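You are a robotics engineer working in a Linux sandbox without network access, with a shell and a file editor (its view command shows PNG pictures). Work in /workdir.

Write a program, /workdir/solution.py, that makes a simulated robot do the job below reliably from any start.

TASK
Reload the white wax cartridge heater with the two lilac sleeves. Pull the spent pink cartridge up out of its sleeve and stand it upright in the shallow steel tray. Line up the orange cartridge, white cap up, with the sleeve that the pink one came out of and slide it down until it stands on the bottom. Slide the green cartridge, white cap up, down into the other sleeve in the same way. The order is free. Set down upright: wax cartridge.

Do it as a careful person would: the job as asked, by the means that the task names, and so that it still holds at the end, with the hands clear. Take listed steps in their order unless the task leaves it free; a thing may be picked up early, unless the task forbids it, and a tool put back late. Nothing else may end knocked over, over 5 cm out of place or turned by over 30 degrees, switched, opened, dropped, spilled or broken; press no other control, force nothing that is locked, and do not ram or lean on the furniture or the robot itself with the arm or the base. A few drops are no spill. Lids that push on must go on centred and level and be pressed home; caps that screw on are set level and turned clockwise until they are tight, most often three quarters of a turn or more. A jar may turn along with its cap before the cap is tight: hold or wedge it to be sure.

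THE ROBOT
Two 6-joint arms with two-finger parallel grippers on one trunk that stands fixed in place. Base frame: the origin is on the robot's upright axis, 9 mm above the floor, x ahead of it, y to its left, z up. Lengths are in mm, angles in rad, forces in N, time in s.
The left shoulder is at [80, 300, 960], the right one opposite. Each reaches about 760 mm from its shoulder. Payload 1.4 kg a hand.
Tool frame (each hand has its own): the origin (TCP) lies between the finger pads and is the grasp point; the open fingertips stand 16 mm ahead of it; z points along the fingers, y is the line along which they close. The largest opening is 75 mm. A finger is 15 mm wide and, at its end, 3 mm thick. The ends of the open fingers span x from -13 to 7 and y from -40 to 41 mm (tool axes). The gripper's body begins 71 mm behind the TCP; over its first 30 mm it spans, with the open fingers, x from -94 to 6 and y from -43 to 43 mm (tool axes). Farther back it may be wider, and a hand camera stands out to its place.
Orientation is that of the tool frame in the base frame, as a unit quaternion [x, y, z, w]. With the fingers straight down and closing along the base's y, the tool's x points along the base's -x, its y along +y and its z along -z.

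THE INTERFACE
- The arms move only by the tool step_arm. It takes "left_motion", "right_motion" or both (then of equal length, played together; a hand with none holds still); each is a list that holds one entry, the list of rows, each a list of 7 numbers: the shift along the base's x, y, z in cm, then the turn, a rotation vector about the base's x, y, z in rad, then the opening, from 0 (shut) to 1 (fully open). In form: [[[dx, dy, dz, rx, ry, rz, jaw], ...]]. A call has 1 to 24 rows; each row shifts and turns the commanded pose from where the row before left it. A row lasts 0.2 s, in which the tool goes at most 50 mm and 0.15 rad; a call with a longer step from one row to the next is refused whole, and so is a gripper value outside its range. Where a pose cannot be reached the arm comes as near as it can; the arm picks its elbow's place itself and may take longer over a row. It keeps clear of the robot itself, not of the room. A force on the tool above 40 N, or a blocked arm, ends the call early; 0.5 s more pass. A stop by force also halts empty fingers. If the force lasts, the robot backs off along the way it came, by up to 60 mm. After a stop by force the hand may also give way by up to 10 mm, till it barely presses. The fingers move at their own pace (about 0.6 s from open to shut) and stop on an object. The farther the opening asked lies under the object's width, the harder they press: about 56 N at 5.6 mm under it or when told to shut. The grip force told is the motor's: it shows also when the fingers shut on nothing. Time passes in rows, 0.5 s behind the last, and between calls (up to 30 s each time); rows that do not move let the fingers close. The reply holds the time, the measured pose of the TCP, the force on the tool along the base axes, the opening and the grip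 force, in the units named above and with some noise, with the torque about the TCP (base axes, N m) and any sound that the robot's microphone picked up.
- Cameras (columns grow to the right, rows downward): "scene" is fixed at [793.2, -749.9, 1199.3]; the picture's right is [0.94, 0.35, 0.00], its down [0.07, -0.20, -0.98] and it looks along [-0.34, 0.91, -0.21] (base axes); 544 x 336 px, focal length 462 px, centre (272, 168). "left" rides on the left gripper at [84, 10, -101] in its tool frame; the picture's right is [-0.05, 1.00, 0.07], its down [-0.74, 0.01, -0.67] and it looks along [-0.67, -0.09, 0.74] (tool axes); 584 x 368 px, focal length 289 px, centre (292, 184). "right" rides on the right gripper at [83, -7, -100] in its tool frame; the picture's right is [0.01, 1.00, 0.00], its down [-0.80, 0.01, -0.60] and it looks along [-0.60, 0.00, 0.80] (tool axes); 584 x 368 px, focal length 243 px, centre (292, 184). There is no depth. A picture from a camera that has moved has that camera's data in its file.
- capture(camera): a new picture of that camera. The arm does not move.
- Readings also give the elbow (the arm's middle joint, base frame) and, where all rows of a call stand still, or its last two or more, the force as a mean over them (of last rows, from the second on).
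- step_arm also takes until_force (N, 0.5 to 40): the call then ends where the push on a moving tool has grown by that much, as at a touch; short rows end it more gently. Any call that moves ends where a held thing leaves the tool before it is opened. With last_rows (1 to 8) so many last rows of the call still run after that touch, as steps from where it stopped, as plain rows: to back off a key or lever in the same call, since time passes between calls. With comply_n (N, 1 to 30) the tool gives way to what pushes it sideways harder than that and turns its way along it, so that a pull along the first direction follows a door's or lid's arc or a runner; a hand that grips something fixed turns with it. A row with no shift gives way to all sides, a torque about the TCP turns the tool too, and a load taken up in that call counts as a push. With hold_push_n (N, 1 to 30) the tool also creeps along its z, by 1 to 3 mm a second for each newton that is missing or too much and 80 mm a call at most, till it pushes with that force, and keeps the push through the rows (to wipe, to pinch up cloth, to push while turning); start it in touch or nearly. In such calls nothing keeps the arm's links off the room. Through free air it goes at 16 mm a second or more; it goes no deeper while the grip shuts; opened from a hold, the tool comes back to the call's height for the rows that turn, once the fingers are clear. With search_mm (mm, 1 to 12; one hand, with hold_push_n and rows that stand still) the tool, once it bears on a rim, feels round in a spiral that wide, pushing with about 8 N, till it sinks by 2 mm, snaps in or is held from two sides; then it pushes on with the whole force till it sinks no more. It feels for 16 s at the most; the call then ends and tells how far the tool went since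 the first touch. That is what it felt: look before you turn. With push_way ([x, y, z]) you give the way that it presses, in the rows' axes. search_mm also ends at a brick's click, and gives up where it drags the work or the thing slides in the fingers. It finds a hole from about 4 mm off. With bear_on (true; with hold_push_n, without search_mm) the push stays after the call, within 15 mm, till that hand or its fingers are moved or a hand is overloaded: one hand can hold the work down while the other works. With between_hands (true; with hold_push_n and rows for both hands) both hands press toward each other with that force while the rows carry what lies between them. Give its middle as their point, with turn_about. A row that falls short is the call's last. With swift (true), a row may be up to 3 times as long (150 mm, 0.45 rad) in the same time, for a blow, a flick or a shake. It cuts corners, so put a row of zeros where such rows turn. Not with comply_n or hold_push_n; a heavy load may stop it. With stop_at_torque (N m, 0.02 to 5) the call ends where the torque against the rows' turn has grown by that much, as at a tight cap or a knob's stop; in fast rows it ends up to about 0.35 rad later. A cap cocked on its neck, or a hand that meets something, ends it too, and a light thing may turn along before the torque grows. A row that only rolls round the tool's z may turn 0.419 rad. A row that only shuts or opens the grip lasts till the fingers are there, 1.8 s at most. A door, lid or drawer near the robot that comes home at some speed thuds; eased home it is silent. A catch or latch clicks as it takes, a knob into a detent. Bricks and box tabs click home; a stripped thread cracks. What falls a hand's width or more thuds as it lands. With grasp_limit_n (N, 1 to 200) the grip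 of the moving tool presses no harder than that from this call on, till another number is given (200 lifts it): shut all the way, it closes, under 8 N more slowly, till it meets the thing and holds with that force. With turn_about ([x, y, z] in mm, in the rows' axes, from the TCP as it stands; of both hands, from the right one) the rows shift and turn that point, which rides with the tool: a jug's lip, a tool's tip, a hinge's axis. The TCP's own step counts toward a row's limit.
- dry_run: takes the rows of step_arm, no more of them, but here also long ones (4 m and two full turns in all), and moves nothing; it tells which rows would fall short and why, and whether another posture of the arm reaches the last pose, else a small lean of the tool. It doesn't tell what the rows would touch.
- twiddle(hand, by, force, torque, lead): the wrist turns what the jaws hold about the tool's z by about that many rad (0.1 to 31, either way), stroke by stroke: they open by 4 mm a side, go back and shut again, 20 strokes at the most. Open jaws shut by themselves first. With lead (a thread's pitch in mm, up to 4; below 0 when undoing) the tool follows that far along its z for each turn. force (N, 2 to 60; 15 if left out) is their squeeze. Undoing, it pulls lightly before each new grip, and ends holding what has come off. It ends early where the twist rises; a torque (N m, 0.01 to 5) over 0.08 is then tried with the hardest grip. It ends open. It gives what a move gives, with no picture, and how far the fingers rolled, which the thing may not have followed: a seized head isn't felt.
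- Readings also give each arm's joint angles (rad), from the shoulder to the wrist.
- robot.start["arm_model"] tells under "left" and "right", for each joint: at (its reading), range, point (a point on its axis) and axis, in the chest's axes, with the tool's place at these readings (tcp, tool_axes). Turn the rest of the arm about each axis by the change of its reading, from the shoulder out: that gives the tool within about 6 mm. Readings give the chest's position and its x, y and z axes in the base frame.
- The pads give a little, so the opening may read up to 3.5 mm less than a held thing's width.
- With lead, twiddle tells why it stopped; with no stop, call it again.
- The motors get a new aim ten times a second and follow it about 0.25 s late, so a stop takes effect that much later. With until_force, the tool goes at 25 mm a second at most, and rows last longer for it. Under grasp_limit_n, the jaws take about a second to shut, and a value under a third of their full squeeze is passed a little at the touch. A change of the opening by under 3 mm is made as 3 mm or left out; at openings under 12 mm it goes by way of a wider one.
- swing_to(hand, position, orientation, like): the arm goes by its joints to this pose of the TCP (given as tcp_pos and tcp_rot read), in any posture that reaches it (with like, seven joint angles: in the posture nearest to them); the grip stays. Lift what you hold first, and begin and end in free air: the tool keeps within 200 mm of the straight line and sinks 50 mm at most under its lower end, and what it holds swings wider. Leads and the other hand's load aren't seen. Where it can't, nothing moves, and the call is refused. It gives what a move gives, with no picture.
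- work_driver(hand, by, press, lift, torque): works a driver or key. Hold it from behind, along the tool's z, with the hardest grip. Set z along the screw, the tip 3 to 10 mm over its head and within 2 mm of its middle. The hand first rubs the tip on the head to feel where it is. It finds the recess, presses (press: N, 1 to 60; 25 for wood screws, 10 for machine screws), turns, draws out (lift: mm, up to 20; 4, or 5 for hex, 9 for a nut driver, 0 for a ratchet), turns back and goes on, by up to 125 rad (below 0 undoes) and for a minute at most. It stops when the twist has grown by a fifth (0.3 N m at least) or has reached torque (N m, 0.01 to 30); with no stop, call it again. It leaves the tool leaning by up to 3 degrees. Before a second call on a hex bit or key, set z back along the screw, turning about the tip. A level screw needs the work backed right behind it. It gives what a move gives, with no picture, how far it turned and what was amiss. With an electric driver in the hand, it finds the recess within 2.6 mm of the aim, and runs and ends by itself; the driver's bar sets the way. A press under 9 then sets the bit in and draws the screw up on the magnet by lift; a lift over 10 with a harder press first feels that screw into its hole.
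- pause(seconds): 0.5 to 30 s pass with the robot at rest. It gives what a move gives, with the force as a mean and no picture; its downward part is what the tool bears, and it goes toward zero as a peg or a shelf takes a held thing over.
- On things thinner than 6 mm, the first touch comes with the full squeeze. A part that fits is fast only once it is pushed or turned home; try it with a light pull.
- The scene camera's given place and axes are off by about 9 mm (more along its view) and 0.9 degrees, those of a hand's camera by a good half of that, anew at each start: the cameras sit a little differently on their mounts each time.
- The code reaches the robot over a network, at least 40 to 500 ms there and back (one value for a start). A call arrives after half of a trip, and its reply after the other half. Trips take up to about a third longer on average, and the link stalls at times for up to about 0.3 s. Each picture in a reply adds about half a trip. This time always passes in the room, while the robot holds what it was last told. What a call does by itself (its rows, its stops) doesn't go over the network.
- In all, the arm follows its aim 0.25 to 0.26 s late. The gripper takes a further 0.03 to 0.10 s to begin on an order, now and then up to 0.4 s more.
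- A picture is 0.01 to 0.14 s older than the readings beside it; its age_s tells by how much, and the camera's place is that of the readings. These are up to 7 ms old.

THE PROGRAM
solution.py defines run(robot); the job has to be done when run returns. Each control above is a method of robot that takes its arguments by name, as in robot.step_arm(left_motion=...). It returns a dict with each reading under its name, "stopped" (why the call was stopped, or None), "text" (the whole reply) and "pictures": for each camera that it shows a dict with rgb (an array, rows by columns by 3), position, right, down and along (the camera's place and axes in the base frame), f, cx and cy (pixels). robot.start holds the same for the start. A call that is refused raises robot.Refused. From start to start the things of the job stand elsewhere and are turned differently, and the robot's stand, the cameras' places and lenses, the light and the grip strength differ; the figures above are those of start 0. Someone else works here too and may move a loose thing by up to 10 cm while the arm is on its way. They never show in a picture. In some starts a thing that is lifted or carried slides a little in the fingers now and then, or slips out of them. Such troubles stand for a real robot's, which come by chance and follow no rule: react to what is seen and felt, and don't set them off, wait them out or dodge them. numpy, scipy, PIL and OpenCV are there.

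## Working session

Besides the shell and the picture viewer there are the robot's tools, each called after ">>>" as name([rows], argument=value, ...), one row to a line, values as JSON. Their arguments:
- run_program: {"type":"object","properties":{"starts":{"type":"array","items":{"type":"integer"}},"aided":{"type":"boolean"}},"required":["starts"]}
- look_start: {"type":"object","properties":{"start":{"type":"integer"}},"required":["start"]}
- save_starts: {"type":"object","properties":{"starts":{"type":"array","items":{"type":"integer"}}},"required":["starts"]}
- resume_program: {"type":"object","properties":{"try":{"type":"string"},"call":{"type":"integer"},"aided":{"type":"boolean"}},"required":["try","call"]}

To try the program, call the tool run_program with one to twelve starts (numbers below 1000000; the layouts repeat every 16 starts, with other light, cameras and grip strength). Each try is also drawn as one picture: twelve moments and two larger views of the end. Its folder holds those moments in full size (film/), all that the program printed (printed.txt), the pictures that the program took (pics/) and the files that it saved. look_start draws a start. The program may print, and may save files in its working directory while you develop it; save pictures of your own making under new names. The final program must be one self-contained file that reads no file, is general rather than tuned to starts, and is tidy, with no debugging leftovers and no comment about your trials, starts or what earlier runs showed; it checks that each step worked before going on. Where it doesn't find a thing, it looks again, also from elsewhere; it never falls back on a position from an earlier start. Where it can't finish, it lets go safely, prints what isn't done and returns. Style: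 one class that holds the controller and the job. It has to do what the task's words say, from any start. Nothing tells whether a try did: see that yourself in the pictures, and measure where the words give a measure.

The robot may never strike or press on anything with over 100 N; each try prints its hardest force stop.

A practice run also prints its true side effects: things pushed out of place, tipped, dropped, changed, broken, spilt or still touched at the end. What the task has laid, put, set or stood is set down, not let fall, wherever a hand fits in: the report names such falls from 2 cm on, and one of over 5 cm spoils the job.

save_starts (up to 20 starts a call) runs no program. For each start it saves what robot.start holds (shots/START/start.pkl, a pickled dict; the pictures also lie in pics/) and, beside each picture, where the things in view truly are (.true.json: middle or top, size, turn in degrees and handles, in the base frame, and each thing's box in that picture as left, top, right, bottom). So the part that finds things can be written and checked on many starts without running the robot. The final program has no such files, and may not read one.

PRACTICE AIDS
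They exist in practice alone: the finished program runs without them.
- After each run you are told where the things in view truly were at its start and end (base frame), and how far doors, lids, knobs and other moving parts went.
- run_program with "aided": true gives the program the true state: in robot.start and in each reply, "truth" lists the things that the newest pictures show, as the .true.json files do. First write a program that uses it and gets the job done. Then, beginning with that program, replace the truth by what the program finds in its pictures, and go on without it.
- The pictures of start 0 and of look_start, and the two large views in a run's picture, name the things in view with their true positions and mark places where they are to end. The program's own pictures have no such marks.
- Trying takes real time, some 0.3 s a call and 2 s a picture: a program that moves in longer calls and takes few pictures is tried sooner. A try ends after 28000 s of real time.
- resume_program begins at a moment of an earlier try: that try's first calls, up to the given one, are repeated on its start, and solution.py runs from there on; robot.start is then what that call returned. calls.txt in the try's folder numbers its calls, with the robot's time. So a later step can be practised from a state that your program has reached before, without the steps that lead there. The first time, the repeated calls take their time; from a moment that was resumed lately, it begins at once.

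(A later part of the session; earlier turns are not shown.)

```bash
cd /workdir/dev && cat p4_motion.py
```

```text
    # ------------------------------------------------------------ moving

    def note(self, reply):
        for hand in HANDS:
            tool = pose(reply[f"{hand}_tcp_pos"], Rotation.from_quat(reply[f"{hand}_tcp_rot"]).as_rotvec())
            self.joints[hand], self.opening[hand] = backward(hand, tool), reply[f"{hand}_opening"]

    def held(self, *hands):
        return [name for name, thing in self.things.items() if thing.hand in hands]

    def in_hand(self, name):
        """A held thing's pose in the tool's frame."""
        return nudged(self.things[name].pose, self.part(name))

    def balls(self, hand, joints, loaded=False, opening=None):
        """Balls (x, y, z, radius) in the world that cover an arm at the joint reading(s)."""
        opening = np.asarray(self.opening[hand] if opening is None else opening)
        finger = FINGER_BALLS + opening[..., None, None] * [0, 0.5, 0, 0]
        lens = self.lens(hand)
        camera = lens[:3, 3] - 14 * lens[:3, 2]
        rigid = [GRIPPER_BALLS, [[*camera, 20], [*camera * [0.65, 1, 1], 12], [*camera * [0.35, 1, 1], 12]]]
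        rigid += [np.c_[carry(self.in_hand(name), CARTRIDGE_BALLS[:, :3]), CARTRIDGE_BALLS[:, 3]]
                  for name in self.held(hand) if loaded]
        _, elbow, wrist, motor = forward(hand, self.true_joints(hand, joints))[1]
        arm = np.stack([motor, *np.linspace(wrist, elbow, 6)], -2)
        parts = [(self.tool(hand, joints), part) for part in (finger, finger * [1, -1, 1, 1], np.concatenate(rigid))]
        parts.append((self.stand(), np.concatenate([arm, np.full_like(arm[..., :1], 42)], -1)))
        return np.concatenate([carry_balls(place, part) for place, part in parts], -2)

    def clearance(self, balls, ignoring=(), others=None, floor=True):
        """How far each ball is from the counter, all that stands on it, the trunk and other balls."""
        points = balls[..., :3]
        beside = read(self.clutter_distance, (points[..., :2] - AREA_LOW) / CELL)
        distances = [points[..., 2] + (0 if floor else np.inf), np.hypot(beside, np.maximum(points[..., 2] - CLUTTER_HEIGHT, 0)),
                     box_distance(carry(inv(self.stand()), points), *TRUNK)]
        for name in set(self.known()) - set(ignoring):
            local = carry(inv(self.where(name)), points)
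            distances += [box_distance(local, low, high) for low, high, _ in self.things[name].model.boxes]
        if others is not None:
            apart = cdist(points.reshape(-1, 3), others[:, :3]) - others[:, 3]
            distances.append(apart.min(1).reshape(beside.shape))
        return np.min(distances, 0) - balls[..., 3]

    def moved(self, hand, before):
        """The farther an arm has moved, the less holds of what was seen of its play."""
        keep = np.exp(-norm(self.joints[hand] - before) / 0.25)
        self.fade((hand, "play"), keep, (1 - keep ** 2) * self.loose(1.5, 0.3))
        self.views.pop(hand, None)

    def play(self, hand, path):
        """Take an arm through joint readings given row by row, aiming ahead against the friction."""
        path = np.concatenate([[self.joints[hand]], path])
        aims = []
        for joints, change in zip(path, np.diff(path, axis=0, prepend=path[:1])):
            self.drag[hand] = np.clip(self.drag[hand] + change / (0.12 * DEG), -1, 1)
            aims.append(joints + JOINT_DRAG * self.drag[hand])
        tools = forward(hand, np.array(aims))[0]
        steps = gap(tools[:-1], tools[1:])
        rows = np.c_[steps[:, :3] / 10, steps[:, 3:], np.full(len(steps), self.jaw[hand] / FULL_OPENING)]
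        reply = self.robot.step_arm(**{f"{hand}_motion": [rows.tolist()]}, grasp_limit_n=GRIP_FORCE)
        self.note(reply)
        self.moved(hand, path[0])
        self.check_grip(hand)
        if reply["stopped"]:
            raise Setback(f"the {hand} arm was stopped: {reply['stopped']}")

    def slide(self, hand, goal, speed=70.0):
        """Move the tool along a straight line, at so many mm a second on average."""
        start = self.tool(hand)
        step = gap(start, goal)
        rows = int(min(max(norm(step[:3]) / (0.2 * speed), norm(step[3:]) / 0.07) + 2, MOST_ROWS))
        self.play(hand, self.joints_for(hand, nudged(start, eased(rows)[:, None] * step)))

    def settle(self, hand, goal, speed=70.0, slack=1):
        """Slide to a pose and make up for what the soft joints fall short."""
        for _ in range(3):
            if near(self.tool(hand), goal, slack):
                break
            self.slide(hand, goal, speed)

    def set_jaws(self, hand, opening):
        self.jaw[hand] = opening
        self.play(hand, [self.joints[hand]] * 3)

    def route(self, hand, goal):
        """Joint stops from here to a tool pose: of many tried, the way that is shortest and clearest."""
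        ends = np.array([self.tool(hand), goal])
        first, last = self.joints[hand], np.clip(self.joints_for(hand, goal), JOINT_LOW - 0.05, JOINT_HIGH + 0.05)
        other = self.balls(OTHER[hand], self.joints[OTHER[hand]])
        for boldness in (1, 1.5, 2, 2):
            detours = self.rng.uniform((-100, -60, 0, -0.1, -0.3, -0.2), (30, 60, 150, 0.1, 0.1, 0.2), (120, 2, 6))
            detours *= np.linspace(0, boldness, len(detours))[:, None, None] ** 0.7
            detours += self.rng.uniform(0, 0.6, (120, 2, 1)) ** 2 * gap(ends, ends[::-1])
            vias = np.clip(self.joints_for(hand, nudged(ends, detours)), JOINT_LOW, JOINT_HIGH)
            paths = np.array([along([first, *via, last], np.linspace(0, 1, 40)) for via in vias])
            balls = self.balls(hand, paths, loaded=True)
            clear = self.clearance(balls, self.held(hand), other).min(-1)
            stride = norm(np.diff(balls, axis=1), axis=-1).max(-1)
            risk = 40 * np.exp(-np.maximum(clear, -50) / 12)
            for name in self.held(hand):  # a load goes well over things, and stays over the counter
                under = carry_balls(self.tool(hand, paths) @ self.in_hand(name), np.array([[0, 0, -15, 25.0]]))
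                risk += 15 * ramp(self.clearance(under, [name], floor=False)[..., 0], 12, -12)
                risk += 3 * ramp(under[..., 0, 0] - self.counter_edge, 90, 20)
            cost = dot(stride, 1 + (risk[:, 1:] + risk[:, :-1]) / 2)
            cost[clear.min(1) < min(10, clear[0, 0] - 2, clear[0, -1] - 2)] = np.inf
            if np.isfinite(cost.min()):
                return [first, *vias[cost.argmin()], last]
        raise Setback(f"the {hand} arm has no free way")

    def travel(self, hand, goal):
        """Take the tool to a pose, round all that is in the way."""
        if norm(self.joints_for(hand, goal) - self.joints[hand]) < 0.06:
            return
        stops = self.route(hand, goal)
        shares = np.linspace(0, 1, 200)
        tools = self.tool(hand, along(stops, shares))
        steps = gap(tools[:-1], tools[1:])
        pace = 18 if self.held(hand) else 25
        rows = np.r_[0, np.cumsum(np.maximum(norm(steps[:, :3], axis=1) / pace, norm(steps[:, 3:], axis=1) / 0.075))]
        calls = int(rows[-1] // (MOST_ROWS - 3)) + 1
        for call in range(calls):
            progress = (call + eased(int(rows[-1] / calls) + 3)) / calls
            self.play(hand, along(stops, np.interp(progress * rows[-1], rows, shares)))
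```

```bash
cd /workdir/dev && cat p5_job.py; cat wrap.py; cat build.sh; cat ed.py
```

```text
    # ------------------------------------------------------------ planning

    def lift_from(self, places):
        """How far a cartridge has to rise from the place(s) to be free of sleeve, tray or counter."""
        return np.where(places[..., 2, 3] > SLEEVE_FLOOR - 15, SLEEVE_RIM - SLEEVE_FLOOR + 22, 42)

    def stages(self, places, grasps):
        """The tool's poses for work at a place: standing off, grasping and having lifted."""
        tools = places @ grasps
        return np.stack([tools @ pose(-STANDOFF * Z), tools, raised(tools, self.lift_from(places)[..., None])])

    def efforts(self, hand, name, places, grasps):
        """How awkward each grasp is at each place; infinite where it can't be done."""
        joints = self.joints_for(hand, self.stages(places[:, None], grasps))
        room = joint_room(joints).min(0)
        effort, reached = np.full(room.shape, np.inf), room > 0
        if reached.any():
            opening = np.broadcast_to(open_width(grasps), room.shape)[reached]
            clear = self.clearance(self.balls(hand, joints[:, reached], opening=opening), [name]).min(0)
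            fingers, rest = clear[:, :2 * len(FINGER_BALLS)].min(1), clear[:, 2 * len(FINGER_BALLS):].min(1)
            awkward = 2 * np.exp(-room[reached] / 0.12) + np.exp(-fingers / 8) + 4 * np.exp(-rest / 14)
            effort[reached] = np.where((fingers > 0) & (rest > 6), awkward, np.inf)
        return effort

    def goals(self, name):
        """Where a cartridge may end, and how much each such place is to be avoided."""
        if name != "pink":
            return self.sleeve(self.spent_side if name == "orange" else -self.spent_side)[None], np.zeros(1)
        offset, turn = np.array(list(itertools.product(range(-40, 41, 10), range(0, 180, 10))), float).T
        places = self.where("tray") @ pose(offset[:, None] * X + TRAY_FLOOR * Z, turn[:, None] * DEG * Z)
        return places, (offset / 35) ** 2

    def spare_places(self, name):
        """Places on bare wood where a cartridge can wait, and how much each is to be avoided."""
        cells = self.cells[::5, ::5].reshape(-1, 3)
        bare = CELL * cv2.distanceTransform(self.bare.astype(np.uint8), cv2.DIST_L2, 3)[::5, ::5].ravel()
        free = self.clearance(np.c_[cells[:, :2], np.full(len(cells), 20), np.zeros(len(cells))], [name], floor=False)
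        inland = cells[:, 0] - self.counter_edge
        usable = (bare > 20) & (free > 42) & (inland > 45) & (abs(cells[:, 1]) < 450)
        turns = np.arange(0, 180, 15)[:, None] * DEG * Z
        places = pose(cells[usable, None], turns).reshape(-1, 4, 4)
        return places, np.repeat(np.exp((45 - inland[usable]) / 30) + 0.5 * np.exp((42 - free[usable]) / 20), len(turns))

    def plan(self, name):
        """The next transfer of a cartridge: the first of the easiest series that ends at its goal."""
        thing = self.things[name]
        grasps = np.concatenate([GRASPS, [inv(self.in_hand(name))]]) if thing.hand else GRASPS
        (goals, goal_cost), (spares, spare_cost) = self.goals(name), self.spare_places(name)
        places = np.concatenate([goals, spares, [self.where(name)]])
        # A cartridge is the same after a half turn. The table's axes are hand, half turn, place, grasp.
        turned = np.array([places, places @ pose(turn=np.pi * Z)])
        table = np.array([[self.efforts(hand, name, either, grasps) for either in turned] for hand in HANDS])
        effort = table.min(1)
        remaining = np.r_[goal_cost, np.full(len(spares) + 1, np.inf)]
        for _ in range(3):
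            putting = (effort + remaining[:, None]).min(1, keepdims=True)
            remaining[len(goals):-1] = (effort + putting).min((0, 2))[len(goals):-1] + spare_cost + 2
        taking = effort[:, -1:].copy()
        if thing.hand:
            taking[:] = np.inf
            taking[HANDS.index(thing.hand), 0, -1] = 0
        total = taking + effort + remaining[:, None]
        if not np.isfinite(total.min()):
            raise Setback(f"no grasp takes the {name} cartridge to its goal")
        hand, place, grasp = np.unravel_index(total.argmin(), total.shape)
        source, target = (turned[table[hand, :, k, grasp].argmin(), k] for k in (-1, place))
        host = HOST[name] if place < len(goals) else None
        return Record(name=name, hand=HANDS[hand], grasp=grasps[grasp], host=host, cost=total.min(),
                      take=inv(places[-1]) @ source @ grasps[grasp],
                      place=inv(self.where(host)) @ target if host else target)

    def target(self, plan):
        return self.where(plan.host) @ plan.place if plan.host else plan.place

    def lookout_for(self, plan):
        """A pose from which the idle hand's camera sees the cartridge come down, clear of the work."""
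        hand, name = OTHER[plan.hand], plan.name
        tools = self.stages(self.target(plan), plan.grasp)
        if not self.things[name].hand:
            tools = np.concatenate([tools, self.stages(self.where(name), plan.take)[::-1]])
        stops = [*self.joints_for(plan.hand, tools), self.joints[plan.hand]]
        busy = self.balls(plan.hand, along(stops, np.linspace(0, 1, 30))).reshape(-1, 4)
        foot = raised(self.target(plan), self.lift_from(self.target(plan)) - 15)
        marks = carry(foot, np.array([[0, y, z] for y in (-25, 25) for z in (-25, 0, 45, 110)], float))

        bearing, slope, distance, aside, steeper = self.rng.uniform(
            (-1.9, 0.25, 170, -0.5, 0.25), (1.9, 0.95, 420, 0.5, 0.55), (4000, 5)).T
        eyes = foot[:3, 3] - distance[:, None] * pointing(0, bearing, slope)[:, :3, 2]
        poses = pointing(eyes, bearing + aside, slope + steeper) @ pose(-self.lens(hand)[:3, 3])
        joints = self.joints_for(hand, poses)
        keep = np.flatnonzero(joint_room(joints) > 0.05)[:500]
        poses, eyes, distance, slope = poses[keep], eyes[keep], distance[keep], slope[keep]
        clear = self.clearance(self.balls(hand, joints[keep]), self.held(plan.hand), busy).min(-1)
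        rays = np.linspace(marks, eyes[:, None], 16)[1:-3]
        open_rays = self.clearance(np.concatenate([rays, np.full_like(rays[..., :1], 3)], -1), [name, plan.host],
                                   self.balls(plan.hand, stops[2])).min(0) > 0
        framed = in_sight(self.blank[hand], carry(inv(poses @ self.lens(hand)), marks))
        score = (open_rays & framed).mean(1) - distance / 700 - 0.3 * abs(slope - 0.55) - np.exp((30 - clear) / 15)
        if not (clear > 25).any():
            return lookout(hand, *ASIDE)
        return poses[np.where(clear > 25, score, -np.inf).argmax()]

    # ------------------------------------------------------------ the job

    def refresh(self, *cameras):
        """Look, and search for whatever isn't where it was; returns whether all things are known."""
        seen = self.look(*cameras)
        for name, thing in self.things.items():
            if name not in seen and not thing.hand and (name == "heater" or "heater" in self.known()):
                if not self.find(name) and name in CARTRIDGES:
                    self.find(name, lying=True)
        return len(self.known()) == len(self.things)

    def survey(self):
        """Look over the counter with the empty hands, from more places until all things are found."""
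        hands = [hand for hand in HANDS if not self.held(hand)]
        for spot in LOOKOUTS:
            for hand in hands:
                self.jaw[hand] = FULL_OPENING
                self.travel(hand, lookout(hand, *spot))
            mapped = self.bare.any()
            if self.refresh(*hands, "scene"):
                self.map_counter()
                if mapped:
                    return
        missing = set(self.things) - set(self.known())
        if missing:
            raise Setback(f"not found: {', '.join(sorted(missing))}")

    def in_place(self, name):
        if not {name, HOST[name]} <= set(self.known()) or self.things[name].hand:
            return False
        if name == "pink":
            place, slack = inv(raised(self.where("tray"), TRAY_FLOOR)) @ self.where(name), [*TRAY_INSIDE - 12, 6]
        else:
            place, slack = inv(self.goals(name)[0][0]) @ self.where(name), [10, 10, 5]
        return (abs(place[:3, 3]) < slack).all() and tilt(place) < 8 * DEG

    def check_grip(self, hand):
        if self.opening[hand] < 6:
            for name in self.held(hand):
                self.things[name].pose = self.things[name].hand = None
            raise Setback(f"the {hand} hand holds nothing")

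    def pick(self, plan):
        hand, name = plan.hand, plan.name
        self.jaw[hand] = float(open_width(plan.grasp))
        self.travel(hand, self.where(name) @ plan.take @ pose(-STANDOFF * Z))
        self.engaged = hand
        for back in (STANDOFF - 25, 0, 0):
            self.fade(name, 1, self.loose((3, 3, 0), (0, 0, 6)))
            if name not in self.look(hand):
                raise Setback(f"the {name} cartridge isn't where it was")
            self.settle(hand, self.where(name) @ plan.take @ pose(-back * Z))
        lifted = raised(self.tool(hand), self.lift_from(self.where(name)))
        self.set_jaws(hand, 0)
        self.expect(name, inv(plan.grasp), self.loose((3, 1, 3), (1, 3, 1)), hand)
        self.settle(hand, lifted, 35, slack=2)
        self.engaged = None

    def line_up(self, plan, height):
        """Hold the cartridge so high over its place, and correct that by sight till it is right."""
        hand, name = plan.hand, plan.name
        for _ in range(4):
            missing = {name, plan.host or name} - self.look(hand, OTHER[hand], "scene")
            if missing:
                raise Setback(f"not where it was: {', '.join(sorted(missing))}")
            wanted = raised(self.target(plan), height)
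            if near(self.where(name), wanted, 1.6 if plan.host == "heater" else 2):
                break
            self.settle(hand, wanted @ inv(self.in_hand(name)), 35)

    def touch_down(self, plan):
        """Lower the cartridge by small steps till it is seen to be down and sinks no more."""
        hand, name = plan.hand, plan.name
        stalled, height = 0, gap(self.target(plan), self.where(name))[2]
        while stalled < np.interp(height, (-1, 2, 6), (3, 8, 20)):
            aim = max(height - max(height / 2, 4), -8)
            self.slide(hand, raised(self.target(plan), aim) @ inv(self.in_hand(name)), 18)
            if name not in self.look(hand):
                raise Setback(f"the {name} cartridge isn't properly between the fingers")
            height = gap(self.target(plan), self.where(name))[2]
            stalled = max(stalled + height - aim, 0) if height < 12 or height - aim > 8 else 0
            if height < -5:
                break
        if height > 5:
            raise Setback(f"the {name} cartridge doesn't go all the way down")

    def put(self, plan):
        hand, name = plan.hand, plan.name
        lift = self.lift_from(self.target(plan))
        self.look(hand, OTHER[hand])
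        self.travel(hand, raised(self.target(plan), lift) @ inv(self.in_hand(name)))
        self.line_up(plan, lift - 10)
        self.engaged = hand
        low = max(lift - 50, 12)
        self.slide(hand, raised(self.target(plan), low) @ inv(self.in_hand(name)), 20)
        self.line_up(plan, low + 2)
        self.touch_down(plan)
        self.let_go(hand, open_width(plan.grasp))

    def loosen(self, hand):
        for name in self.held(hand):
            self.expect(name, self.where(name), self.loose(3, 2))

    def let_go(self, hand, opening):
        self.loosen(hand)
        self.set_jaws(hand, float(opening))
        self.slide(hand, self.tool(hand) @ pose(-STANDOFF * Z), 50)
        self.engaged = None

    def get_clear(self):
        """Take a hand that is at work away from it: upward with its load, or backward if empty."""
        hand = self.engaged
        if hand and self.held(hand):
            place = self.where(*self.held(hand))
            free = SLEEVE_RIM + 20 if place[2, 3] > SLEEVE_FLOOR - 15 else 42
            self.slide(hand, raised(self.tool(hand), max(free - place[2, 3], 5)), 35)
        elif hand:
            self.let_go(hand, WIDE + 16)
        self.engaged = None

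    def run(self):
        self.calibrate()
        for hand in HANDS:
            self.slide(hand, lookout(hand, *RISEN), 100)
        for _ in range(12):
            try:
                self.survey()
                if not self.spent_side:
                    self.spent_side = np.sign((inv(self.where("heater")) @ self.where("pink"))[1, 3])
                waiting = self.held(*HANDS) or [name for name in CARTRIDGES if not self.in_place(name)]
                if not waiting:
                    print("The heater is reloaded and the spent cartridge stands in the tray.")
                    return
                plan = self.plan(waiting[0])
                self.travel(OTHER[plan.hand], self.lookout_for(plan))
                if not self.held(plan.hand):
                    self.pick(plan)
                self.put(plan)
            except Setback as setback:
                print(f"Setback: {setback}.")
                self.get_clear()


def run(robot):
    Reloader(robot).run()
"""Logging wrapper round the real program (development only)."""
import os,sys,pickle,time,traceback,numpy as np,cv2
import full as F
from full import *
NAMES={'rose wax cartridge':'pink','honey wax cartridge':'orange','aloe wax cartridge':'green','kidney tray':'tray','wax cartridge heater':'heater'}
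MID={'heater':[-15.5,0,66],'tray':[0,0,10]}
def f1(v,d=1):return '['+' '.join(f'{x:.{d}f}' for x in np.ravel(v))+']'
class Tape:
    def __init__(s,robot):
        s.r=robot;s.start=robot.start;s.log=[('start',{},robot.start)];s.Refused=robot.Refused;s.truth={};s.t=0;s.last=robot.start
    def __getattr__(s,k):
        def call(**kw):
            r=getattr(s.r,k)(**kw);s.log.append((k,kw,r));s.t=r.get('time_s',s.t)
            if k!='capture':s.last=r
            return r
        return call
class Dev(F.Reloader):
    out='.'
    def __init__(s,robot):
        s.f=open(s.out+'/dbg.txt','w');os.makedirs(s.out+'/ov',exist_ok=True);s.fits={};s.depth=0
        super().__init__(robot)
    def L(s,*a):
        print(f'{len(s.robot.log)-1:3d} t={s.robot.t:.0f}',*a,file=s.f,flush=True)
    def truth(s):
        T={}
        for k,kw,r in s.robot.log[::-1]:
            if k!='capture':break
            for t in (r.get('truth') or []):
                if isinstance(t,dict) and t.get('name') in NAMES and 'centre' in t:T.setdefault(NAMES[t['name']],t)
        return T
    def errs(s):
        o=[]
        for n,t in s.truth().items():
            if n in s.known():
                P=inv(s.stand())@s.where(n);c=carry(P,np.array([MID.get(n,[0,0,66.8])],float))[0]
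                ax=P[:3,0] if n=='tray' else P[:3,1]
                o.append(f"{n}{f1(c-t['centre'],0)}y{(np.degrees(np.arctan2(ax[1],ax[0]))-t['yaw']+90)%180-90:.0f}t{np.degrees(tilt(P)):.0f}/{t['tilt']:.0f}")
        return ' '.join(o)
    def track(s,view,name,*a,**k):
        s.lastfit=None
        r=super().track(view,name,*a,**k);s.fits[id(view),name]=s.lastfit
        return r
    def fit(s,*a,**k):
        s.lastfit=super().fit(*a,**k);return s.lastfit
    def draw(s,view):
        s.aim(view);im=cv2.resize(view.rgb,None,fx=2,fy=2,interpolation=cv2.INTER_CUBIC);back=inv(view.pose);txt=[]
        cs,_=cv2.findContours(cv2.resize((view.robot_depth<5000).astype(np.uint8),None,fx=2,fy=2),cv2.RETR_LIST,cv2.CHAIN_APPROX_SIMPLE);cv2.drawContours(im,cs,-1,(90,90,255),1)
        for n in s.known():
            sm=outline(view,s.things[n].model,back@s.where(n),[(back@s.where(o),s.things[o].model) for o in s.known() if o!=n])
            for u in sm.pixels:cv2.circle(im,tuple(np.rint((u*2+.5)*8).astype(int)),10,(0,255,255) if n in view.seen else (255,0,0),-1,cv2.LINE_AA,3)
            f=s.fits.get((id(view),n))
            if f:txt.append(f"{n}{'+' if n in view.seen else '-'}m{f.match:.2f}c{f.colour:.2f}n{f.count:.0f}s{f.surprise:.0f}")
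        if view.camera!='scene':im=np.ascontiguousarray(im[::-1,::-1])
        cv2.putText(im,f'{view.no} {view.camera}',(5,25),0,.8,(255,255,0),2)
        cv2.imwrite(f'{s.out}/ov/{view.no:03d}{view.camera[0]}.jpg',im[...,::-1],[1,88])
        return f'{view.no}{view.camera[0]}: '+' '.join(txt)
    def look(s,*cams,**k):
        n=len(s.robot.log);s.fits={};r=super().look(*cams,**k)
        for i,c in enumerate(cams):s.views[c].no=n+i;s.L('  look',s.draw(s.views[c]))
        e=s.errs()
        for n in s.held(*HANDS):e+=' grip'+f1(inv(s.in_hand(n))[:3,3])
        if e:s.L('  err',e)
        return r
    def find(s,name,*a,**k):
        t=time.process_time();r=super().find(name,*a,**k)
        s.L('find',name,a,k,r,f1(s.where(name)[:3,3]) if r else '',f'{time.process_time()-t:.1f}s')
        return r
    def refresh(s,*a,**k):
        n=s.f.tell();r=super().refresh(*a,**k)
        for v in s.views.values():s.L('  refr',s.draw(v))
        s.L('  err',s.errs(),'stand',f1(s.part('stand')*[57.3,1]))
        return r
    def map_counter(s):
        super().map_counter()
        im=np.zeros((*s.bare.shape,3),np.uint8);im[s.covered]=(90,90,90);im[s.bare]=(60,120,170);im[s.clutter_distance==0]=(0,0,255)
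        im[:,int((s.counter_edge-AREA_LOW[0])/CELL)]=255
        for n in s.known():
            for lo,hi,_ in s.things[n].model.boxes:
                P=carry(s.where(n),np.array(list(itertools.product(*zip(lo,hi)))))
                cv2.polylines(im,[cv2.convexHull(np.rint((P[:,:2]-AREA_LOW)/CELL).astype(np.int32))],True,(0,255,0))
        cv2.imwrite(f'{s.out}/ov/map.png',cv2.resize(im.transpose(1,0,2)[::-1,::-1],None,fx=2,fy=2,interpolation=0))
    def play(s,hand,path,*a,**k):
        try:super().play(hand,path,*a,**k)
        finally:
            r=s.robot.last;g=gap(s.tool(hand,np.asarray(path)[-1]),s.tool(hand))
            s.L('  play',hand[0],len(path),'at',f1(s.tool(hand)[:3,3]),'off',f1(g[:3]),f1(g[3:]/DEG),'F',f1(r[hand+'_force'],0),'o',r[hand+'_opening'],r[hand+'_gripper_force'],r['stopped'] or '',[l for l in r['text'].split('\n') if 'sound' in l or 'heard' in l] or '')
    def route(s,hand,goal):
        st=super().route(hand,goal);P=along(st,np.linspace(0,1,60))
        c=s.clearance(s.balls(hand,P,loaded=True),s.held(hand),s.balls(OTHER[hand],s.joints[OTHER[hand]])).min(-1)
        s.L(' route',hand,'clear',f1([c[0],c.min(),c[-1]],0),'via',f1(s.tool(hand,np.array(st[1:]))[:,:3,3],0));return st
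    def plan(s,name,*a,**k):
        t=time.process_time();p=super().plan(name,*a,**k);T=s.target(p)@p.grasp;S=s.where(name)@p.take
        hd=lambda T:f'{np.degrees(np.arctan2(T[1,2],T[0,2])):.0f}'
        s.L('PLAN',name,p.hand,'w',grip_width(p.grasp),'pitch',f'{np.degrees(np.arcsin(-p.grasp[2,2])):.0f}','from',f1(S[:3,3],0),hd(S),'to',p.host,f1(T[:3,3],0),hd(T),f'cost {getattr(p,"cost",0):.2f} {time.process_time()-t:.1f}s');return p
for nm in ['survey','pick','put','line_up','let_go','touch_down']:
    def mk(nm):
        def m(s,*a,**k):
            s.L(nm.upper(),*[x for x in a if not isinstance(x,Record)])
            try:return getattr(F.Reloader,nm)(s,*a,**k)
            except Setback as e:s.L('SETBACK in',nm,e);raise
        return m
    if hasattr(F.Reloader,nm):setattr(Dev,nm,mk(nm))
def run(robot):
    tape=Tape(robot)
    try:Dev(tape).run()
    finally:
        pickle.dump(tape.log,open('log.pkl','wb'))
#!/bin/bash
# build.sh [dev]  -> dev/full.py ; solution.py is either the plain file or the logging wrapper
cd /workdir
cat dev/p1_geometry.py dev/p2_vision.py dev/p3_estimate.py dev/p4_motion.py dev/p5_job.py > dev/full.py
if [ "$1" = final ]; then cp dev/full.py solution.py; else
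cat > solution.py <<F
import sys
sys.path.insert(0,'/workdir/dev')
from wrap import run
F
fi
import glob
def rep(old,new,count=1):
    fs=[f for f in sorted(glob.glob('/workdir/dev/p[0-9]_*.py')) if old in open(f).read()]
    assert len(fs)==1,(len(fs),old[:70])
    s=open(fs[0]).read();assert count==0 or s.count(old)==count,(s.count(old),old[:70])
    open(fs[0],'w').write(s.replace(old,new))
def repdef(name,new):
    import re
    for f in sorted(glob.glob('/workdir/dev/p[0-9]_*.py')):
        s=open(f).read();m=re.search(r'^( *)def '+name+r'\(.*\n(?:\1 .*\n|\n(?=\1 ))*',s,re.M)
        if m:open(f,'w').write(s[:m.start()]+new.lstrip('\n')+s[m.end():]);return
    assert 0,name
```

```bash
cd /workdir && ls runs | tail -20; cat dev/sh.sh; cat dev/rep.py; python dev/rep.py 008 | cut -c1-200
```

```text
002_start1
003_start0
004_start1
004_start12
004_start14
004_start5
006_start5
007_start0
007_start1
007_start2
007_start5
008_start2
008_start3
008_start4
008_start6
008_start7
008_start8
#!/bin/bash
# sh.sh file from to name : the log with only one thing
o=$(echo "heater tray pink orange green" | tr ' ' '\n' | grep -v -E "$4" | tr '\n' '|' | sed 's/|$//')
awk -v a=$2 -v b=$3 '$1>=a && $1<=b' $1/dbg.txt | sed -E "s/($o)\[[^]]*\][^ ]* ?//g; s/($o)[+-][^ ]* ?//g; s/ t=[0-9]+ +/ /" | grep -v -E '(: |err )$' | cut -c1-150
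# short report of runs: plans, setbacks, slides, relative errors of the held thing
import sys,re,glob,numpy as np
for d in sorted(sum((glob.glob(f'/workdir/runs/{a}*') for a in sys.argv[1:]),[])):
    print('==',d.split('/')[-1]);g=None
    for l in open(d+'/dbg.txt'):
        l=l.rstrip()
        if 'PLAN' in l:g=97;print(l[:120])
        elif 'SETBACK' in l or (' find ' in l and int(l.split()[0])>12) or (' find ' in l and 'False' in l):print(l[:150])
        elif ' play ' in l and re.search(r'o [\d.-]+ [\d.-]+ +\S',l):print(l[:60],re.search(r'F \[.*',l).group(0)[:200])
        m=re.search(r'grip\[(.*?)\]',l)
        if m:
            z=float(m.group(1).split()[2])
            if abs(z-g)>5:print('   slid',l.split()[0],m.group(0));g=z
== 008_start2
 12 t=24 PLAN pink right w 50.0 pitch 19 from [588 -13 156] -1 to tray [611 128 100] 12 cost 1.04 1.3s
 61 t=80 PLAN green right w 23.0 pitch 40 from [629 -178 97] 27 to None [610 -325 97] -45 cost 2.73 1.3s
103 t=129 PLAN green right w 50.0 pitch 32 from [616 -323 97] 45 to heater [588 -86 155] 0 cost 0.42 1.7s
155 t=190 PLAN orange left w 50.0 pitch 14 from [688 312 97] -20 to heater [587 -15 155] 0 cost 3.29 1.7s
207 t=253   play l 4 at [594.7 -23.2 231.3] off [6.4 -7.5 26 F [-10 8 -1] o 49.8 37.4 stopped in row 4 (left hand): the arm was blocked; the commanded pose is now the measured one
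207 t=253 SETBACK in line_up the left arm was stopped: stopped in row 4 (left hand): the arm was blocked; the commanded pose is now the measured one
207 t=253 SETBACK in put the left arm was stopped: stopped in row 4 (left hand): the arm was blocked; the commanded pose is now the measured one
211 t=258 PLAN orange left w 50.0 pitch 12 from [593 -24 232] -0 to heater [588 -16 157] 0 cost 1.43 1.8s
== 008_start3
 12 t=24 PLAN pink right w 50.0 pitch 14 from [629 -46 155] -0 to tray [648 115 100] 32 cost 1.60 1.4s
 62 t=84 PLAN green right w 50.0 pitch 25 from [628 -209 97] 50 to heater [630 -119 155] 1 cost 0.56 1.4s
116 t=149 PLAN orange left w 23.0 pitch 50 from [545 345 97] -1 to None [560 225 97] -45 cost 4.74 1.6s
158 t=201 PLAN orange right w 50.0 pitch 14 from [563 221 97] 45 to heater [627 -48 155] 0 cost 1.96 1.9s
   slid 173 grip[-7.9 0.1 130.7]
174 t=229   play r 14 at [542.6 153.5 241.1] off [-19.0 52.7 F [-1 -0 0] o 0.0 36.7 stopped in row 9 (right hand): the held thing left the tool; the commanded pose is now the measured one
174 t=229 SETBACK in put the right hand holds nothing
179 t=236 find orange () {} False  2.5s
179 t=236 find orange () {'lying': True} True [582.4 236.3 10.2] 7.8s
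== 008_start4
 12 t=25 PLAN pink right w 50.0 pitch 19 from [609 -46 155] -1 to tray [625 92 100] 20 cost 1.09 1.3s
 59 t=92 PLAN green right w 50.0 pitch 25 from [643 -394 97] -47 to heater [608 -118 155] -0 cost 0.56 1.6s
107 t=156 PLAN orange left w 23.0 pitch 40 from [624 272 97] 23 to None [560 200 97] -45 cost 4.33 2.1s
149 t=219 PLAN orange right w 50.0 pitch 19 from [562 196 97] 45 to heater [607 -46 155] -0 cost 1.85 2.2s
== 008_start6
 12 t=23 PLAN pink right w 50.0 pitch 25 from [585 -75 155] -1 to tray [612 60 100] -0 cost 0.44 1.7s
 55 t=76 PLAN green right w 50.0 pitch 40 from [550 -319 97] -60 to heater [585 -148 155] 0 cost 0.51 1.5s
101 t=130 PLAN orange left w 50.0 pitch 25 from [649 221 97] -52 to None [560 175 97] 30 cost 4.30 2.3s
153 t=196 PLAN orange right w 50.0 pitch 25 from [565 175 97] 31 to heater [583 -77 155] 0 cost 1.13 2.5s
== 008_start7
 12 t=25 PLAN pink right w 50.0 pitch 25 from [604 -90 155] -1 to tray [632 59 100] 25 cost 0.72 1.2s
 60 t=86 PLAN green right w 50.0 pitch 32 from [567 -334 97] -30 to heater [606 -163 155] 0 cost 0.43 1.4s
107 t=150 PLAN orange left w 23.0 pitch 40 from [529 231 97] 39 to None [560 175 97] -45 cost 3.83 1.9s
   slid 122 grip[-0.1 1.2 112.8]
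   slid 127 grip[0.1 2.4 107.3]
147 t=207 PLAN orange right w 50.0 pitch 25 from [565 171 97] 44 to heater [604 -90 155] -0 cost 1.59 2.0s
== 008_start8
 12 t=23 PLAN pink right w 50.0 pitch 19 from [609 -85 155] 0 to tray [634 65 100] 17 cost 0.83 1.5s
 55 t=74 PLAN green right w 50.0 pitch 25 from [660 -328 97] -27 to heater [610 -157 155] -0 cost 0.46 1.3s
 99 t=128 PLAN orange left w 50.0 pitch 32 from [661 235 97] -18 to None [560 175 97] 30 cost 3.65 1.8s
141 t=180 PLAN orange right w 50.0 pitch 19 from [563 175 97] 30 to heater [609 -85 155] -0 cost 1.09 2.1s
```

```bash
cd /workdir && dev/sh.sh runs/008_start3 158 180 orange; echo; dev/sh.sh runs/008_start2 168 235 'orange|heater'
```

```text
158 look 156l: orange+m0.84c1.00n33s1
158 look 157r: orange+m0.82c1.00n24s2
158 look 158s: orange+m0.75c1.00n34s2
158 err orange[-5 3 4]y-0t1/0 
158 refr 158s: orange+m0.75c1.00n34s2
158 refr 156l: orange+m0.84c1.00n33s1
158 refr 157r: orange+m0.82c1.00n24s2
158 err orange[-5 3 4]y-0t1/0 stand [-1.2 4.5]
158 PLAN orange right w 50.0 pitch 14 from [563 221 97] 45 to heater [627 -48 155] 0 cost 1.96 1.9s
158 route left clear [230 230 250] via [343 212 279 313 327 287 300 380 290]
159 play l 10 at [300.4 379.2 287.8] off [0.2 -0.4 -2.5] [-0.1 0.5 0.0] F [1 -1 2] o 74.9 0.1  
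159 PICK
159 route right clear [248 44 44] via [368 -145 248 482 107 149 511 169 115]
160 play r 20 at [513.0 165.5 116.5] off [0.6 -2.0 0.7] [0.3 0.2 -0.4] F [-4 -6 -0] o 66.6 0.0  
161 look 161r: orange+m0.82c1.00n53s3
161 err orange[-6 4 5]y-1t1/0 
162 play r 4 at [526.7 190.8 112.3] off [-0.6 1.4 2.3] [0.1 -0.1 0.7] F [-5 -6 -1] o 66.6 0.1  
163 play r 2 at [527.7 190.0 109.4] off [0.3 1.4 0.3] [0.2 -0.3 -0.2] F [-1 -2 2] o 66.6 0.0  
164 play r 2 at [527.9 187.7 106.5] off [0.5 -0.8 -2.5] [-0.2 0.2 -0.2] F [4 3 -0] o 66.6 0.0  
165 look 165r: orange+m0.83c1.00n56s1
165 err orange[-5 4 5]y-1t1/0 
166 play r 5 at [562.3 222.6 102.3] off [-0.7 0.8 3.4] [0.1 -0.1 0.3] F [-4 -5 1] o 66.6 0.0  
167 play r 2 at [562.9 222.1 97.9] off [0.3 0.2 0.7] [0.2 -0.0 -0.1] F [-3 -1 2] o 66.6 0.1  
168 look 168r: orange+m0.82c0.82n65s1
168 err orange[-4 3 5]y-1t1/0 
169 play r 2 at [562.9 221.4 95.3] off [-0.9 0.5 -1.9] [-0.1 0.0 -0.2] F [-5 -4 -0] o 66.6 0.0  
170 play r 3 at [563.1 219.9 93.4] off [0.2 -1.4 -2.0] [-0.4 0.3 0.1] F [-7 -8 0] o 49.7 40.3  
171 play r 8 at [563.1 220.1 132.6] off [0.1 -1.1 -5.0] [-0.7 0.6 -0.1] F [-8 -9 -3] o 49.7 39.0  
171 PUT
173 look 172r: orange+m0.75c1.00n58s7
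173 look 173l: orange+m0.86c0.96n22s1
173 err orange[-6 3 4]y-0t1/2 grip[-7.9 0.1 130.7]
173 route right clear [-1 -1 19] via [531 176 222 577 -3 335 619 -48 285]
174 play r 14 at [542.6 153.5 241.1] off [-19.0 52.7 -32.7] [-0.7 -1.4 7.4] F [-1 -0 0] o 0.0 36.7 stopped in row 9 (right hand): the held thing left 
174 SETBACK in put the right hand holds nothing
174 SURVEY
174 route left clear [217 61 61] via [299 372 288 327 257 282 345 210 275]
175 play l 10 at [344.9 209.8 274.9] off [-0.4 -0.2 0.5] [0.1 -0.2 -0.0] F [0 1 0] o 74.9 0.0  
175 route right clear [61 61 253] via [516 97 246 371 -154 272 345 -210 275]
176 play r 19 at [344.2 -207.5 269.7] off [-0.7 2.4 -5.3] [0.1 0.1 0.5] F [-1 1 -3] o 74.9 0.0  
179 find orange () {} False  2.5s
179 find orange () {'lying': True} True [582.4 236.3 10.2] 7.8s
179 refr 179s: orange+m0.86c1.00n32s6
179 refr 177l: orange+m0.89c1.00n30s1
179 refr 178r: orange+m0.82c1.00n19s4
179 err orange[-5 3 4]y-0t89/90 stand [-1.2 4.2]
179 SURVEY

168 play l 2 at [687.1 311.0 97.0] off [-0.4 -0.6 -0.1] [0.1 0.0 0.0] F [-6 0 -2] o 65.9 0.0  
169 play l 3 at [687.1 311.2 98.0] off [-0.0 0.2 1.1] [-0.1 -0.2 0.1] F [3 -2 -0] o 49.8 37.0  
170 play l 7 at [683.6 310.8 122.0] off [-3.5 -0.3 -16.8] [-0.2 2.5 -0.1] F [0 0 -4] o 49.8 36.5  
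171 play l 4 at [688.8 311.9 141.3] off [1.6 0.9 2.4] [0.0 -0.0 0.1] F [-3 1 -3] o 49.8 36.7  
171 PUT
173 look 172l: orange+m0.78c1.00n65s2
173 look 173r: heater+m0.76c1.00n67s2 
173 err orange[-3 5 1]y0t0/0 heater[-1 4 3]y1t0/0 grip[-0.5 0.1 100.1]
173 route left clear [38 15 15] via [647 227 288 554 106 334 586 -15 254]
174 play l 16 at [623.9 166.7 313.9] off [2.4 0.8 6.4] [1.5 -0.6 -0.0] F [-3 1 -4] o 49.8 36.8  
175 play l 16 at [585.2 -15.2 260.2] off [-1.1 -0.1 6.2] [0.6 -0.9 0.1] F [6 -6 3] o 49.8 36.9  
175 LINE_UP 86.0
178 look 176l: orange+m0.76c1.00n67s4
178 look 177r: heater+m0.76c1.00n67s1 orange-m0.60c0.53n27s6
178 look 178s: heater+m0.76c0.95n49s1 orange+m0.74c0.74n22s4
178 err orange[1 7 2]y0t3/2 heater[-1 5 2]y1t0/0 grip[-1.4 0.1 97.9]
179 play l 4 at [584.9 -13.8 244.2] off [-0.2 1.4 2.0] [0.2 -0.3 0.1] F [-2 1 -1] o 49.8 36.8  
180 play l 2 at [584.4 -15.1 242.3] off [-0.8 0.2 0.3] [0.2 -0.1 0.1] F [-7 7 -4] o 49.8 36.9  
183 look 181l: orange+m0.75c1.00n67s4
183 look 182r: heater+m0.76c1.00n66s1 orange-m0.59c0.60n26s8
183 look 183s: heater+m0.80c0.96n46s3 orange+m0.81c0.78n21s6
183 err orange[0 7 2]y1t0/2 heater[-1 4 2]y1t0/0 grip[-0.7 0.0 98.4]
184 play l 12 at [587.6 -17.9 229.3] off [2.1 -3.0 26.5] [-2.9 -3.4 0.1] F [3 -4 6] o 49.8 36.7  
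184 LINE_UP 48.0
187 look 185l: orange+m0.78c1.00n65s5
187 look 186r: heater+m0.73c1.00n62s1 orange-m0.52c0.56n19s3
187 look 187s: heater+m0.79c0.92n40s1 orange+m0.81c0.70n19s3
187 err orange[1 6 0]y-0t5/3 heater[-1 5 1]y1t0/0 grip[0.7 0.2 99.3]
188 play l 5 at [590.1 -19.6 227.4] off [3.1 -4.5 22.0] [-2.8 -3.0 0.4] F [-7 4 1] o 49.8 36.8  
189 play l 5 at [590.5 -20.1 226.2] off [3.4 -4.7 20.8] [-2.6 -3.0 -0.1] F [2 -4 10] o 49.8 37.2  
190 play l 5 at [590.6 -20.2 225.1] off [3.5 -4.8 19.7] [-2.5 -3.1 0.0] F [-0 -3 11] o 49.8 36.9  
193 look 191l: orange+m0.80c1.00n65s5
193 look 192r: heater+m0.72c1.00n62s0 orange-m0.49c0.50n19s3
193 look 193s: heater+m0.80c0.95n40s0 orange+m0.79c0.73n19s4
193 err orange[0 6 -0]y1t4/3 heater[-1 5 0]y1t0/0 grip[1.0 0.2 99.3]
194 play l 5 at [590.5 -20.1 227.5] off [3.1 -4.7 22.4] [-2.6 -2.8 -0.0] F [0 -3 12] o 49.8 36.6  
195 play l 5 at [591.7 -20.6 225.1] off [4.3 -5.1 19.8] [-2.0 -2.7 -0.1] F [-5 1 12] o 49.8 37.2  
196 play l 4 at [592.9 -20.7 224.0] off [5.6 -5.3 18.8] [-2.0 -2.6 0.2] F [-2 0 15] o 49.8 37.4  
199 look 197l: orange+m0.81c1.00n67s0
199 look 198r: heater+m0.76c1.00n61s3 orange-m0.56c0.50n18s6
199 look 199s: heater+m0.80c0.98n40s2 orange+m0.80c0.68n18s5
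199 err orange[0 6 -4]y-0t3/3 heater[-2 5 0]y1t0/1 grip[0.7 0.3 98.7]
200 play l 5 at [596.2 -20.3 223.1] off [8.9 -5.0 19.3] [-2.9 -3.3 0.6] F [-6 4 14] o 49.8 36.2  
201 play l 4 at [595.8 -21.4 219.7] off [8.3 -5.7 14.9] [-2.2 -3.0 0.5] F [-4 0 17] o 49.8 36.2  
202 play l 4 at [595.3 -21.7 218.7] off [7.8 -6.0 13.9] [-2.2 -2.9 0.4] F [-4 1 18] o 49.8 36.2  
205 look 203l: orange+m0.82c1.00n67s5
205 look 204r: heater+m0.74c1.00n61s7 orange-m0.51c0.62n17s1
205 look 205s: heater+m0.79c0.94n41s4 orange+m0.76c0.61n18s5
205 err orange[-1 5 -11]y-1t3/4 heater[-3 4 -1]y1t0/1 grip[1.3 0.3 99.0]
206 play l 4 at [593.1 -22.8 217.4] off [4.8 -7.0 13.0] [-2.2 -2.0 0.9] F [-3 0 20] o 49.8 36.7  
207 play l 4 at [594.7 -23.2 231.3] off [6.4 -7.5 26.8] [-4.5 -5.3 0.9] F [-10 8 -1] o 49.8 37.4 stopped in row 4 (left hand): the arm was blocked; th
207 SETBACK in line_up the left arm was stopped: stopped in row 4 (left hand): the arm was blocked; the commanded pose is now the measured one
207 SETBACK in put the left arm was stopped: stopped in row 4 (left hand): the arm was blocked; the commanded pose is now the measured one
208 play l 4 at [593.5 -24.5 232.1] off [-0.9 -1.4 -17.6] [2.5 2.8 -0.6] F [-6 6 -5] o 49.8 36.7  
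208 SURVEY
208 route right clear [87 80 100] via [423 -201 241 356 -209 270 345 -210 275]
209 play r 15 at [344.9 -210.6 275.6] off [-1.3 -0.4 0.9] [0.0 0.0 0.0] F [-0 -2 -3] o 74.7 0.0  
211 look 210r: heater+m0.80c1.00n65s2 
211 look 211s: heater+m0.80c1.00n40s2 orange+m0.79c0.94n20s8
211 err orange[1 8 3]y-0t1/4 heater[-1 5 2]y1t0/0 grip[1.0 0.3 98.8]
211 refr 211s: heater+m0.80c1.00n40s2 orange+m0.79c0.94n20s8
211 refr 210r: heater+m0.80c1.00n65s2 
211 err orange[1 8 3]y-0t1/4 heater[-1 5 2]y1t0/0 stand [6.3 -2.6]
211 PLAN orange left w 50.0 pitch 12 from [593 -24 232] -0 to heater [588 -16 157] 0 cost 1.43 1.8s
211 route right clear [103 85 92] via [385 -212 268 459 -201 256 490 -195 244]
212 play r 14 at [489.2 -193.9 241.5] off [-0.3 -0.2 -3.7] [-0.2 0.3 -0.5] F [3 1 4] o 74.7 0.1  
212 PUT
214 look 213l: orange+m0.81c1.00n65s0
214 look 214r: heater+m0.73c1.00n32s0 orange-m0.40c0.48n24s1
214 err orange[-0 8 3]y-0t1/4 heater[-1 5 2]y1t0/0 grip[1.8 0.2 98.9]
214 route left clear [-2 -2 15] via [592 -23 235 589 -17 250 589 -16 253]
215 play l 4 at [588.4 -16.2 234.3] off [-0.6 -0.6 -18.4] [1.9 2.1 -0.3] F [-4 3 -4] o 49.8 36.4  
215 LINE_UP 86.0
218 look 216l: orange+m0.80c1.00n65s0
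218 look 217r: heater+m0.72c1.00n30s0 orange-m0.50c0.61n30s3
218 look 218s: heater+m0.80c0.95n41s2 orange+m0.82c1.00n21s12
218 err orange[-0 7 1]y-1t4/6 heater[-1 5 2]y1t0/0 grip[1.3 0.2 97.9]
219 play l 3 at [587.8 -15.3 235.5] off [-0.0 -0.7 -7.7] [0.6 0.9 0.2] F [10 -11 3] o 49.8 36.9  
220 play l 2 at [588.6 -15.8 240.1] off [0.6 -0.2 -2.1] [0.3 0.2 -0.1] F [6 -6 2] o 49.8 36.3  
223 look 221l: orange+m0.80c1.00n65s1
223 look 222r: heater+m0.74c1.00n34s1 orange-m0.52c0.51n27s3
223 look 223s: heater+m0.80c1.00n44s1 orange+m0.81c0.84n22s11
223 err orange[-0 7 1]y-1t1/3 heater[-1 5 2]y1t0/0 grip[0.9 0.2 97.5]
224 play l 11 at [587.3 -13.4 208.6] off [-0.1 1.4 5.1] [-0.5 -1.0 0.0] F [7 -7 0] o 49.8 36.2  
224 LINE_UP 48.0
227 look 225l: orange+m0.73c0.95n65s5
227 look 226r: heater+m0.74c1.00n31s0 orange-m0.36c0.30n14s3
227 look 227s: heater+m0.77c1.00n42s1 orange+m0.78c0.89n16s5
227 err orange[-0 5 -2]y0t3/2 heater[-1 5 2]y1t0/0 grip[4.5 0.5 101.5]
228 play l 2 at [590.2 -11.1 218.8] off [0.3 3.6 10.6] [-0.7 -0.9 0.4] F [-9 10 -5] o 49.8 36.8  
229 play l 3 at [590.7 -16.8 206.5] off [0.1 -1.5 -1.4] [0.0 0.3 -0.0] F [-7 8 -3] o 49.8 36.3  
230 play l 2 at [590.8 -16.9 204.9] off [0.1 -1.4 -2.9] [0.1 0.2 -0.2] F [1 -0 -0] o 49.8 36.8  
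233 look 231l: orange+m0.80c1.00n66s2
233 look 232r: heater+m0.74c1.00n32s0 orange-m0.34c0.43n15s3
233 look 233s: heater+m0.79c0.94n43s1 orange+m0.79c1.00n16s8
233 err orange[-0 4 2]y-0t1/4 heater[-1 5 2]y1t0/0 grip[2.5 0.1 99.0]
234 play l 2 at [590.3 -16.0 200.5] off [2.7 -0.0 -4.9] [-0.0 0.2 0.4] F [9 -8 1] o 49.8 36.6  
235 play l 2 at [587.6 -16.4 201.4] off [-0.8 -0.5 -3.9] [-0.1 0.2 -0.4] F [0 1 -3] o 49.8 36.9  
```

```bash
cd /workdir && cat dev/ov.py && python dev/ov.py runs/008_start2 2 0.7 181 182 183 198
```

```text
import sys,glob,cv2,numpy as np
d,cols,sc=sys.argv[1],int(sys.argv[2]),float(sys.argv[3])
fs=[f for n in sys.argv[4:] for f in (sorted(glob.glob(f'{d}/ov/{int(n):03d}*')) if n.isdigit() else sorted(glob.glob(n if '/' in n else f'{d}/ov/{n}*')))]
ims=[cv2.imread(f) for f in fs];W=max(i.shape[1] for i in ims);H=max(i.shape[0] for i in ims)
M=np.zeros((H*((len(ims)+cols-1)//cols),W*cols,3),np.uint8)
for i,im in enumerate(ims):M[i//cols*H:i//cols*H+im.shape[0],i%cols*W:i%cols*W+im.shape[1]]=im
cv2.imwrite('/workdir/dev/m.png',cv2.resize(M,None,fx=sc,fy=sc,interpolation=cv2.INTER_AREA))
```

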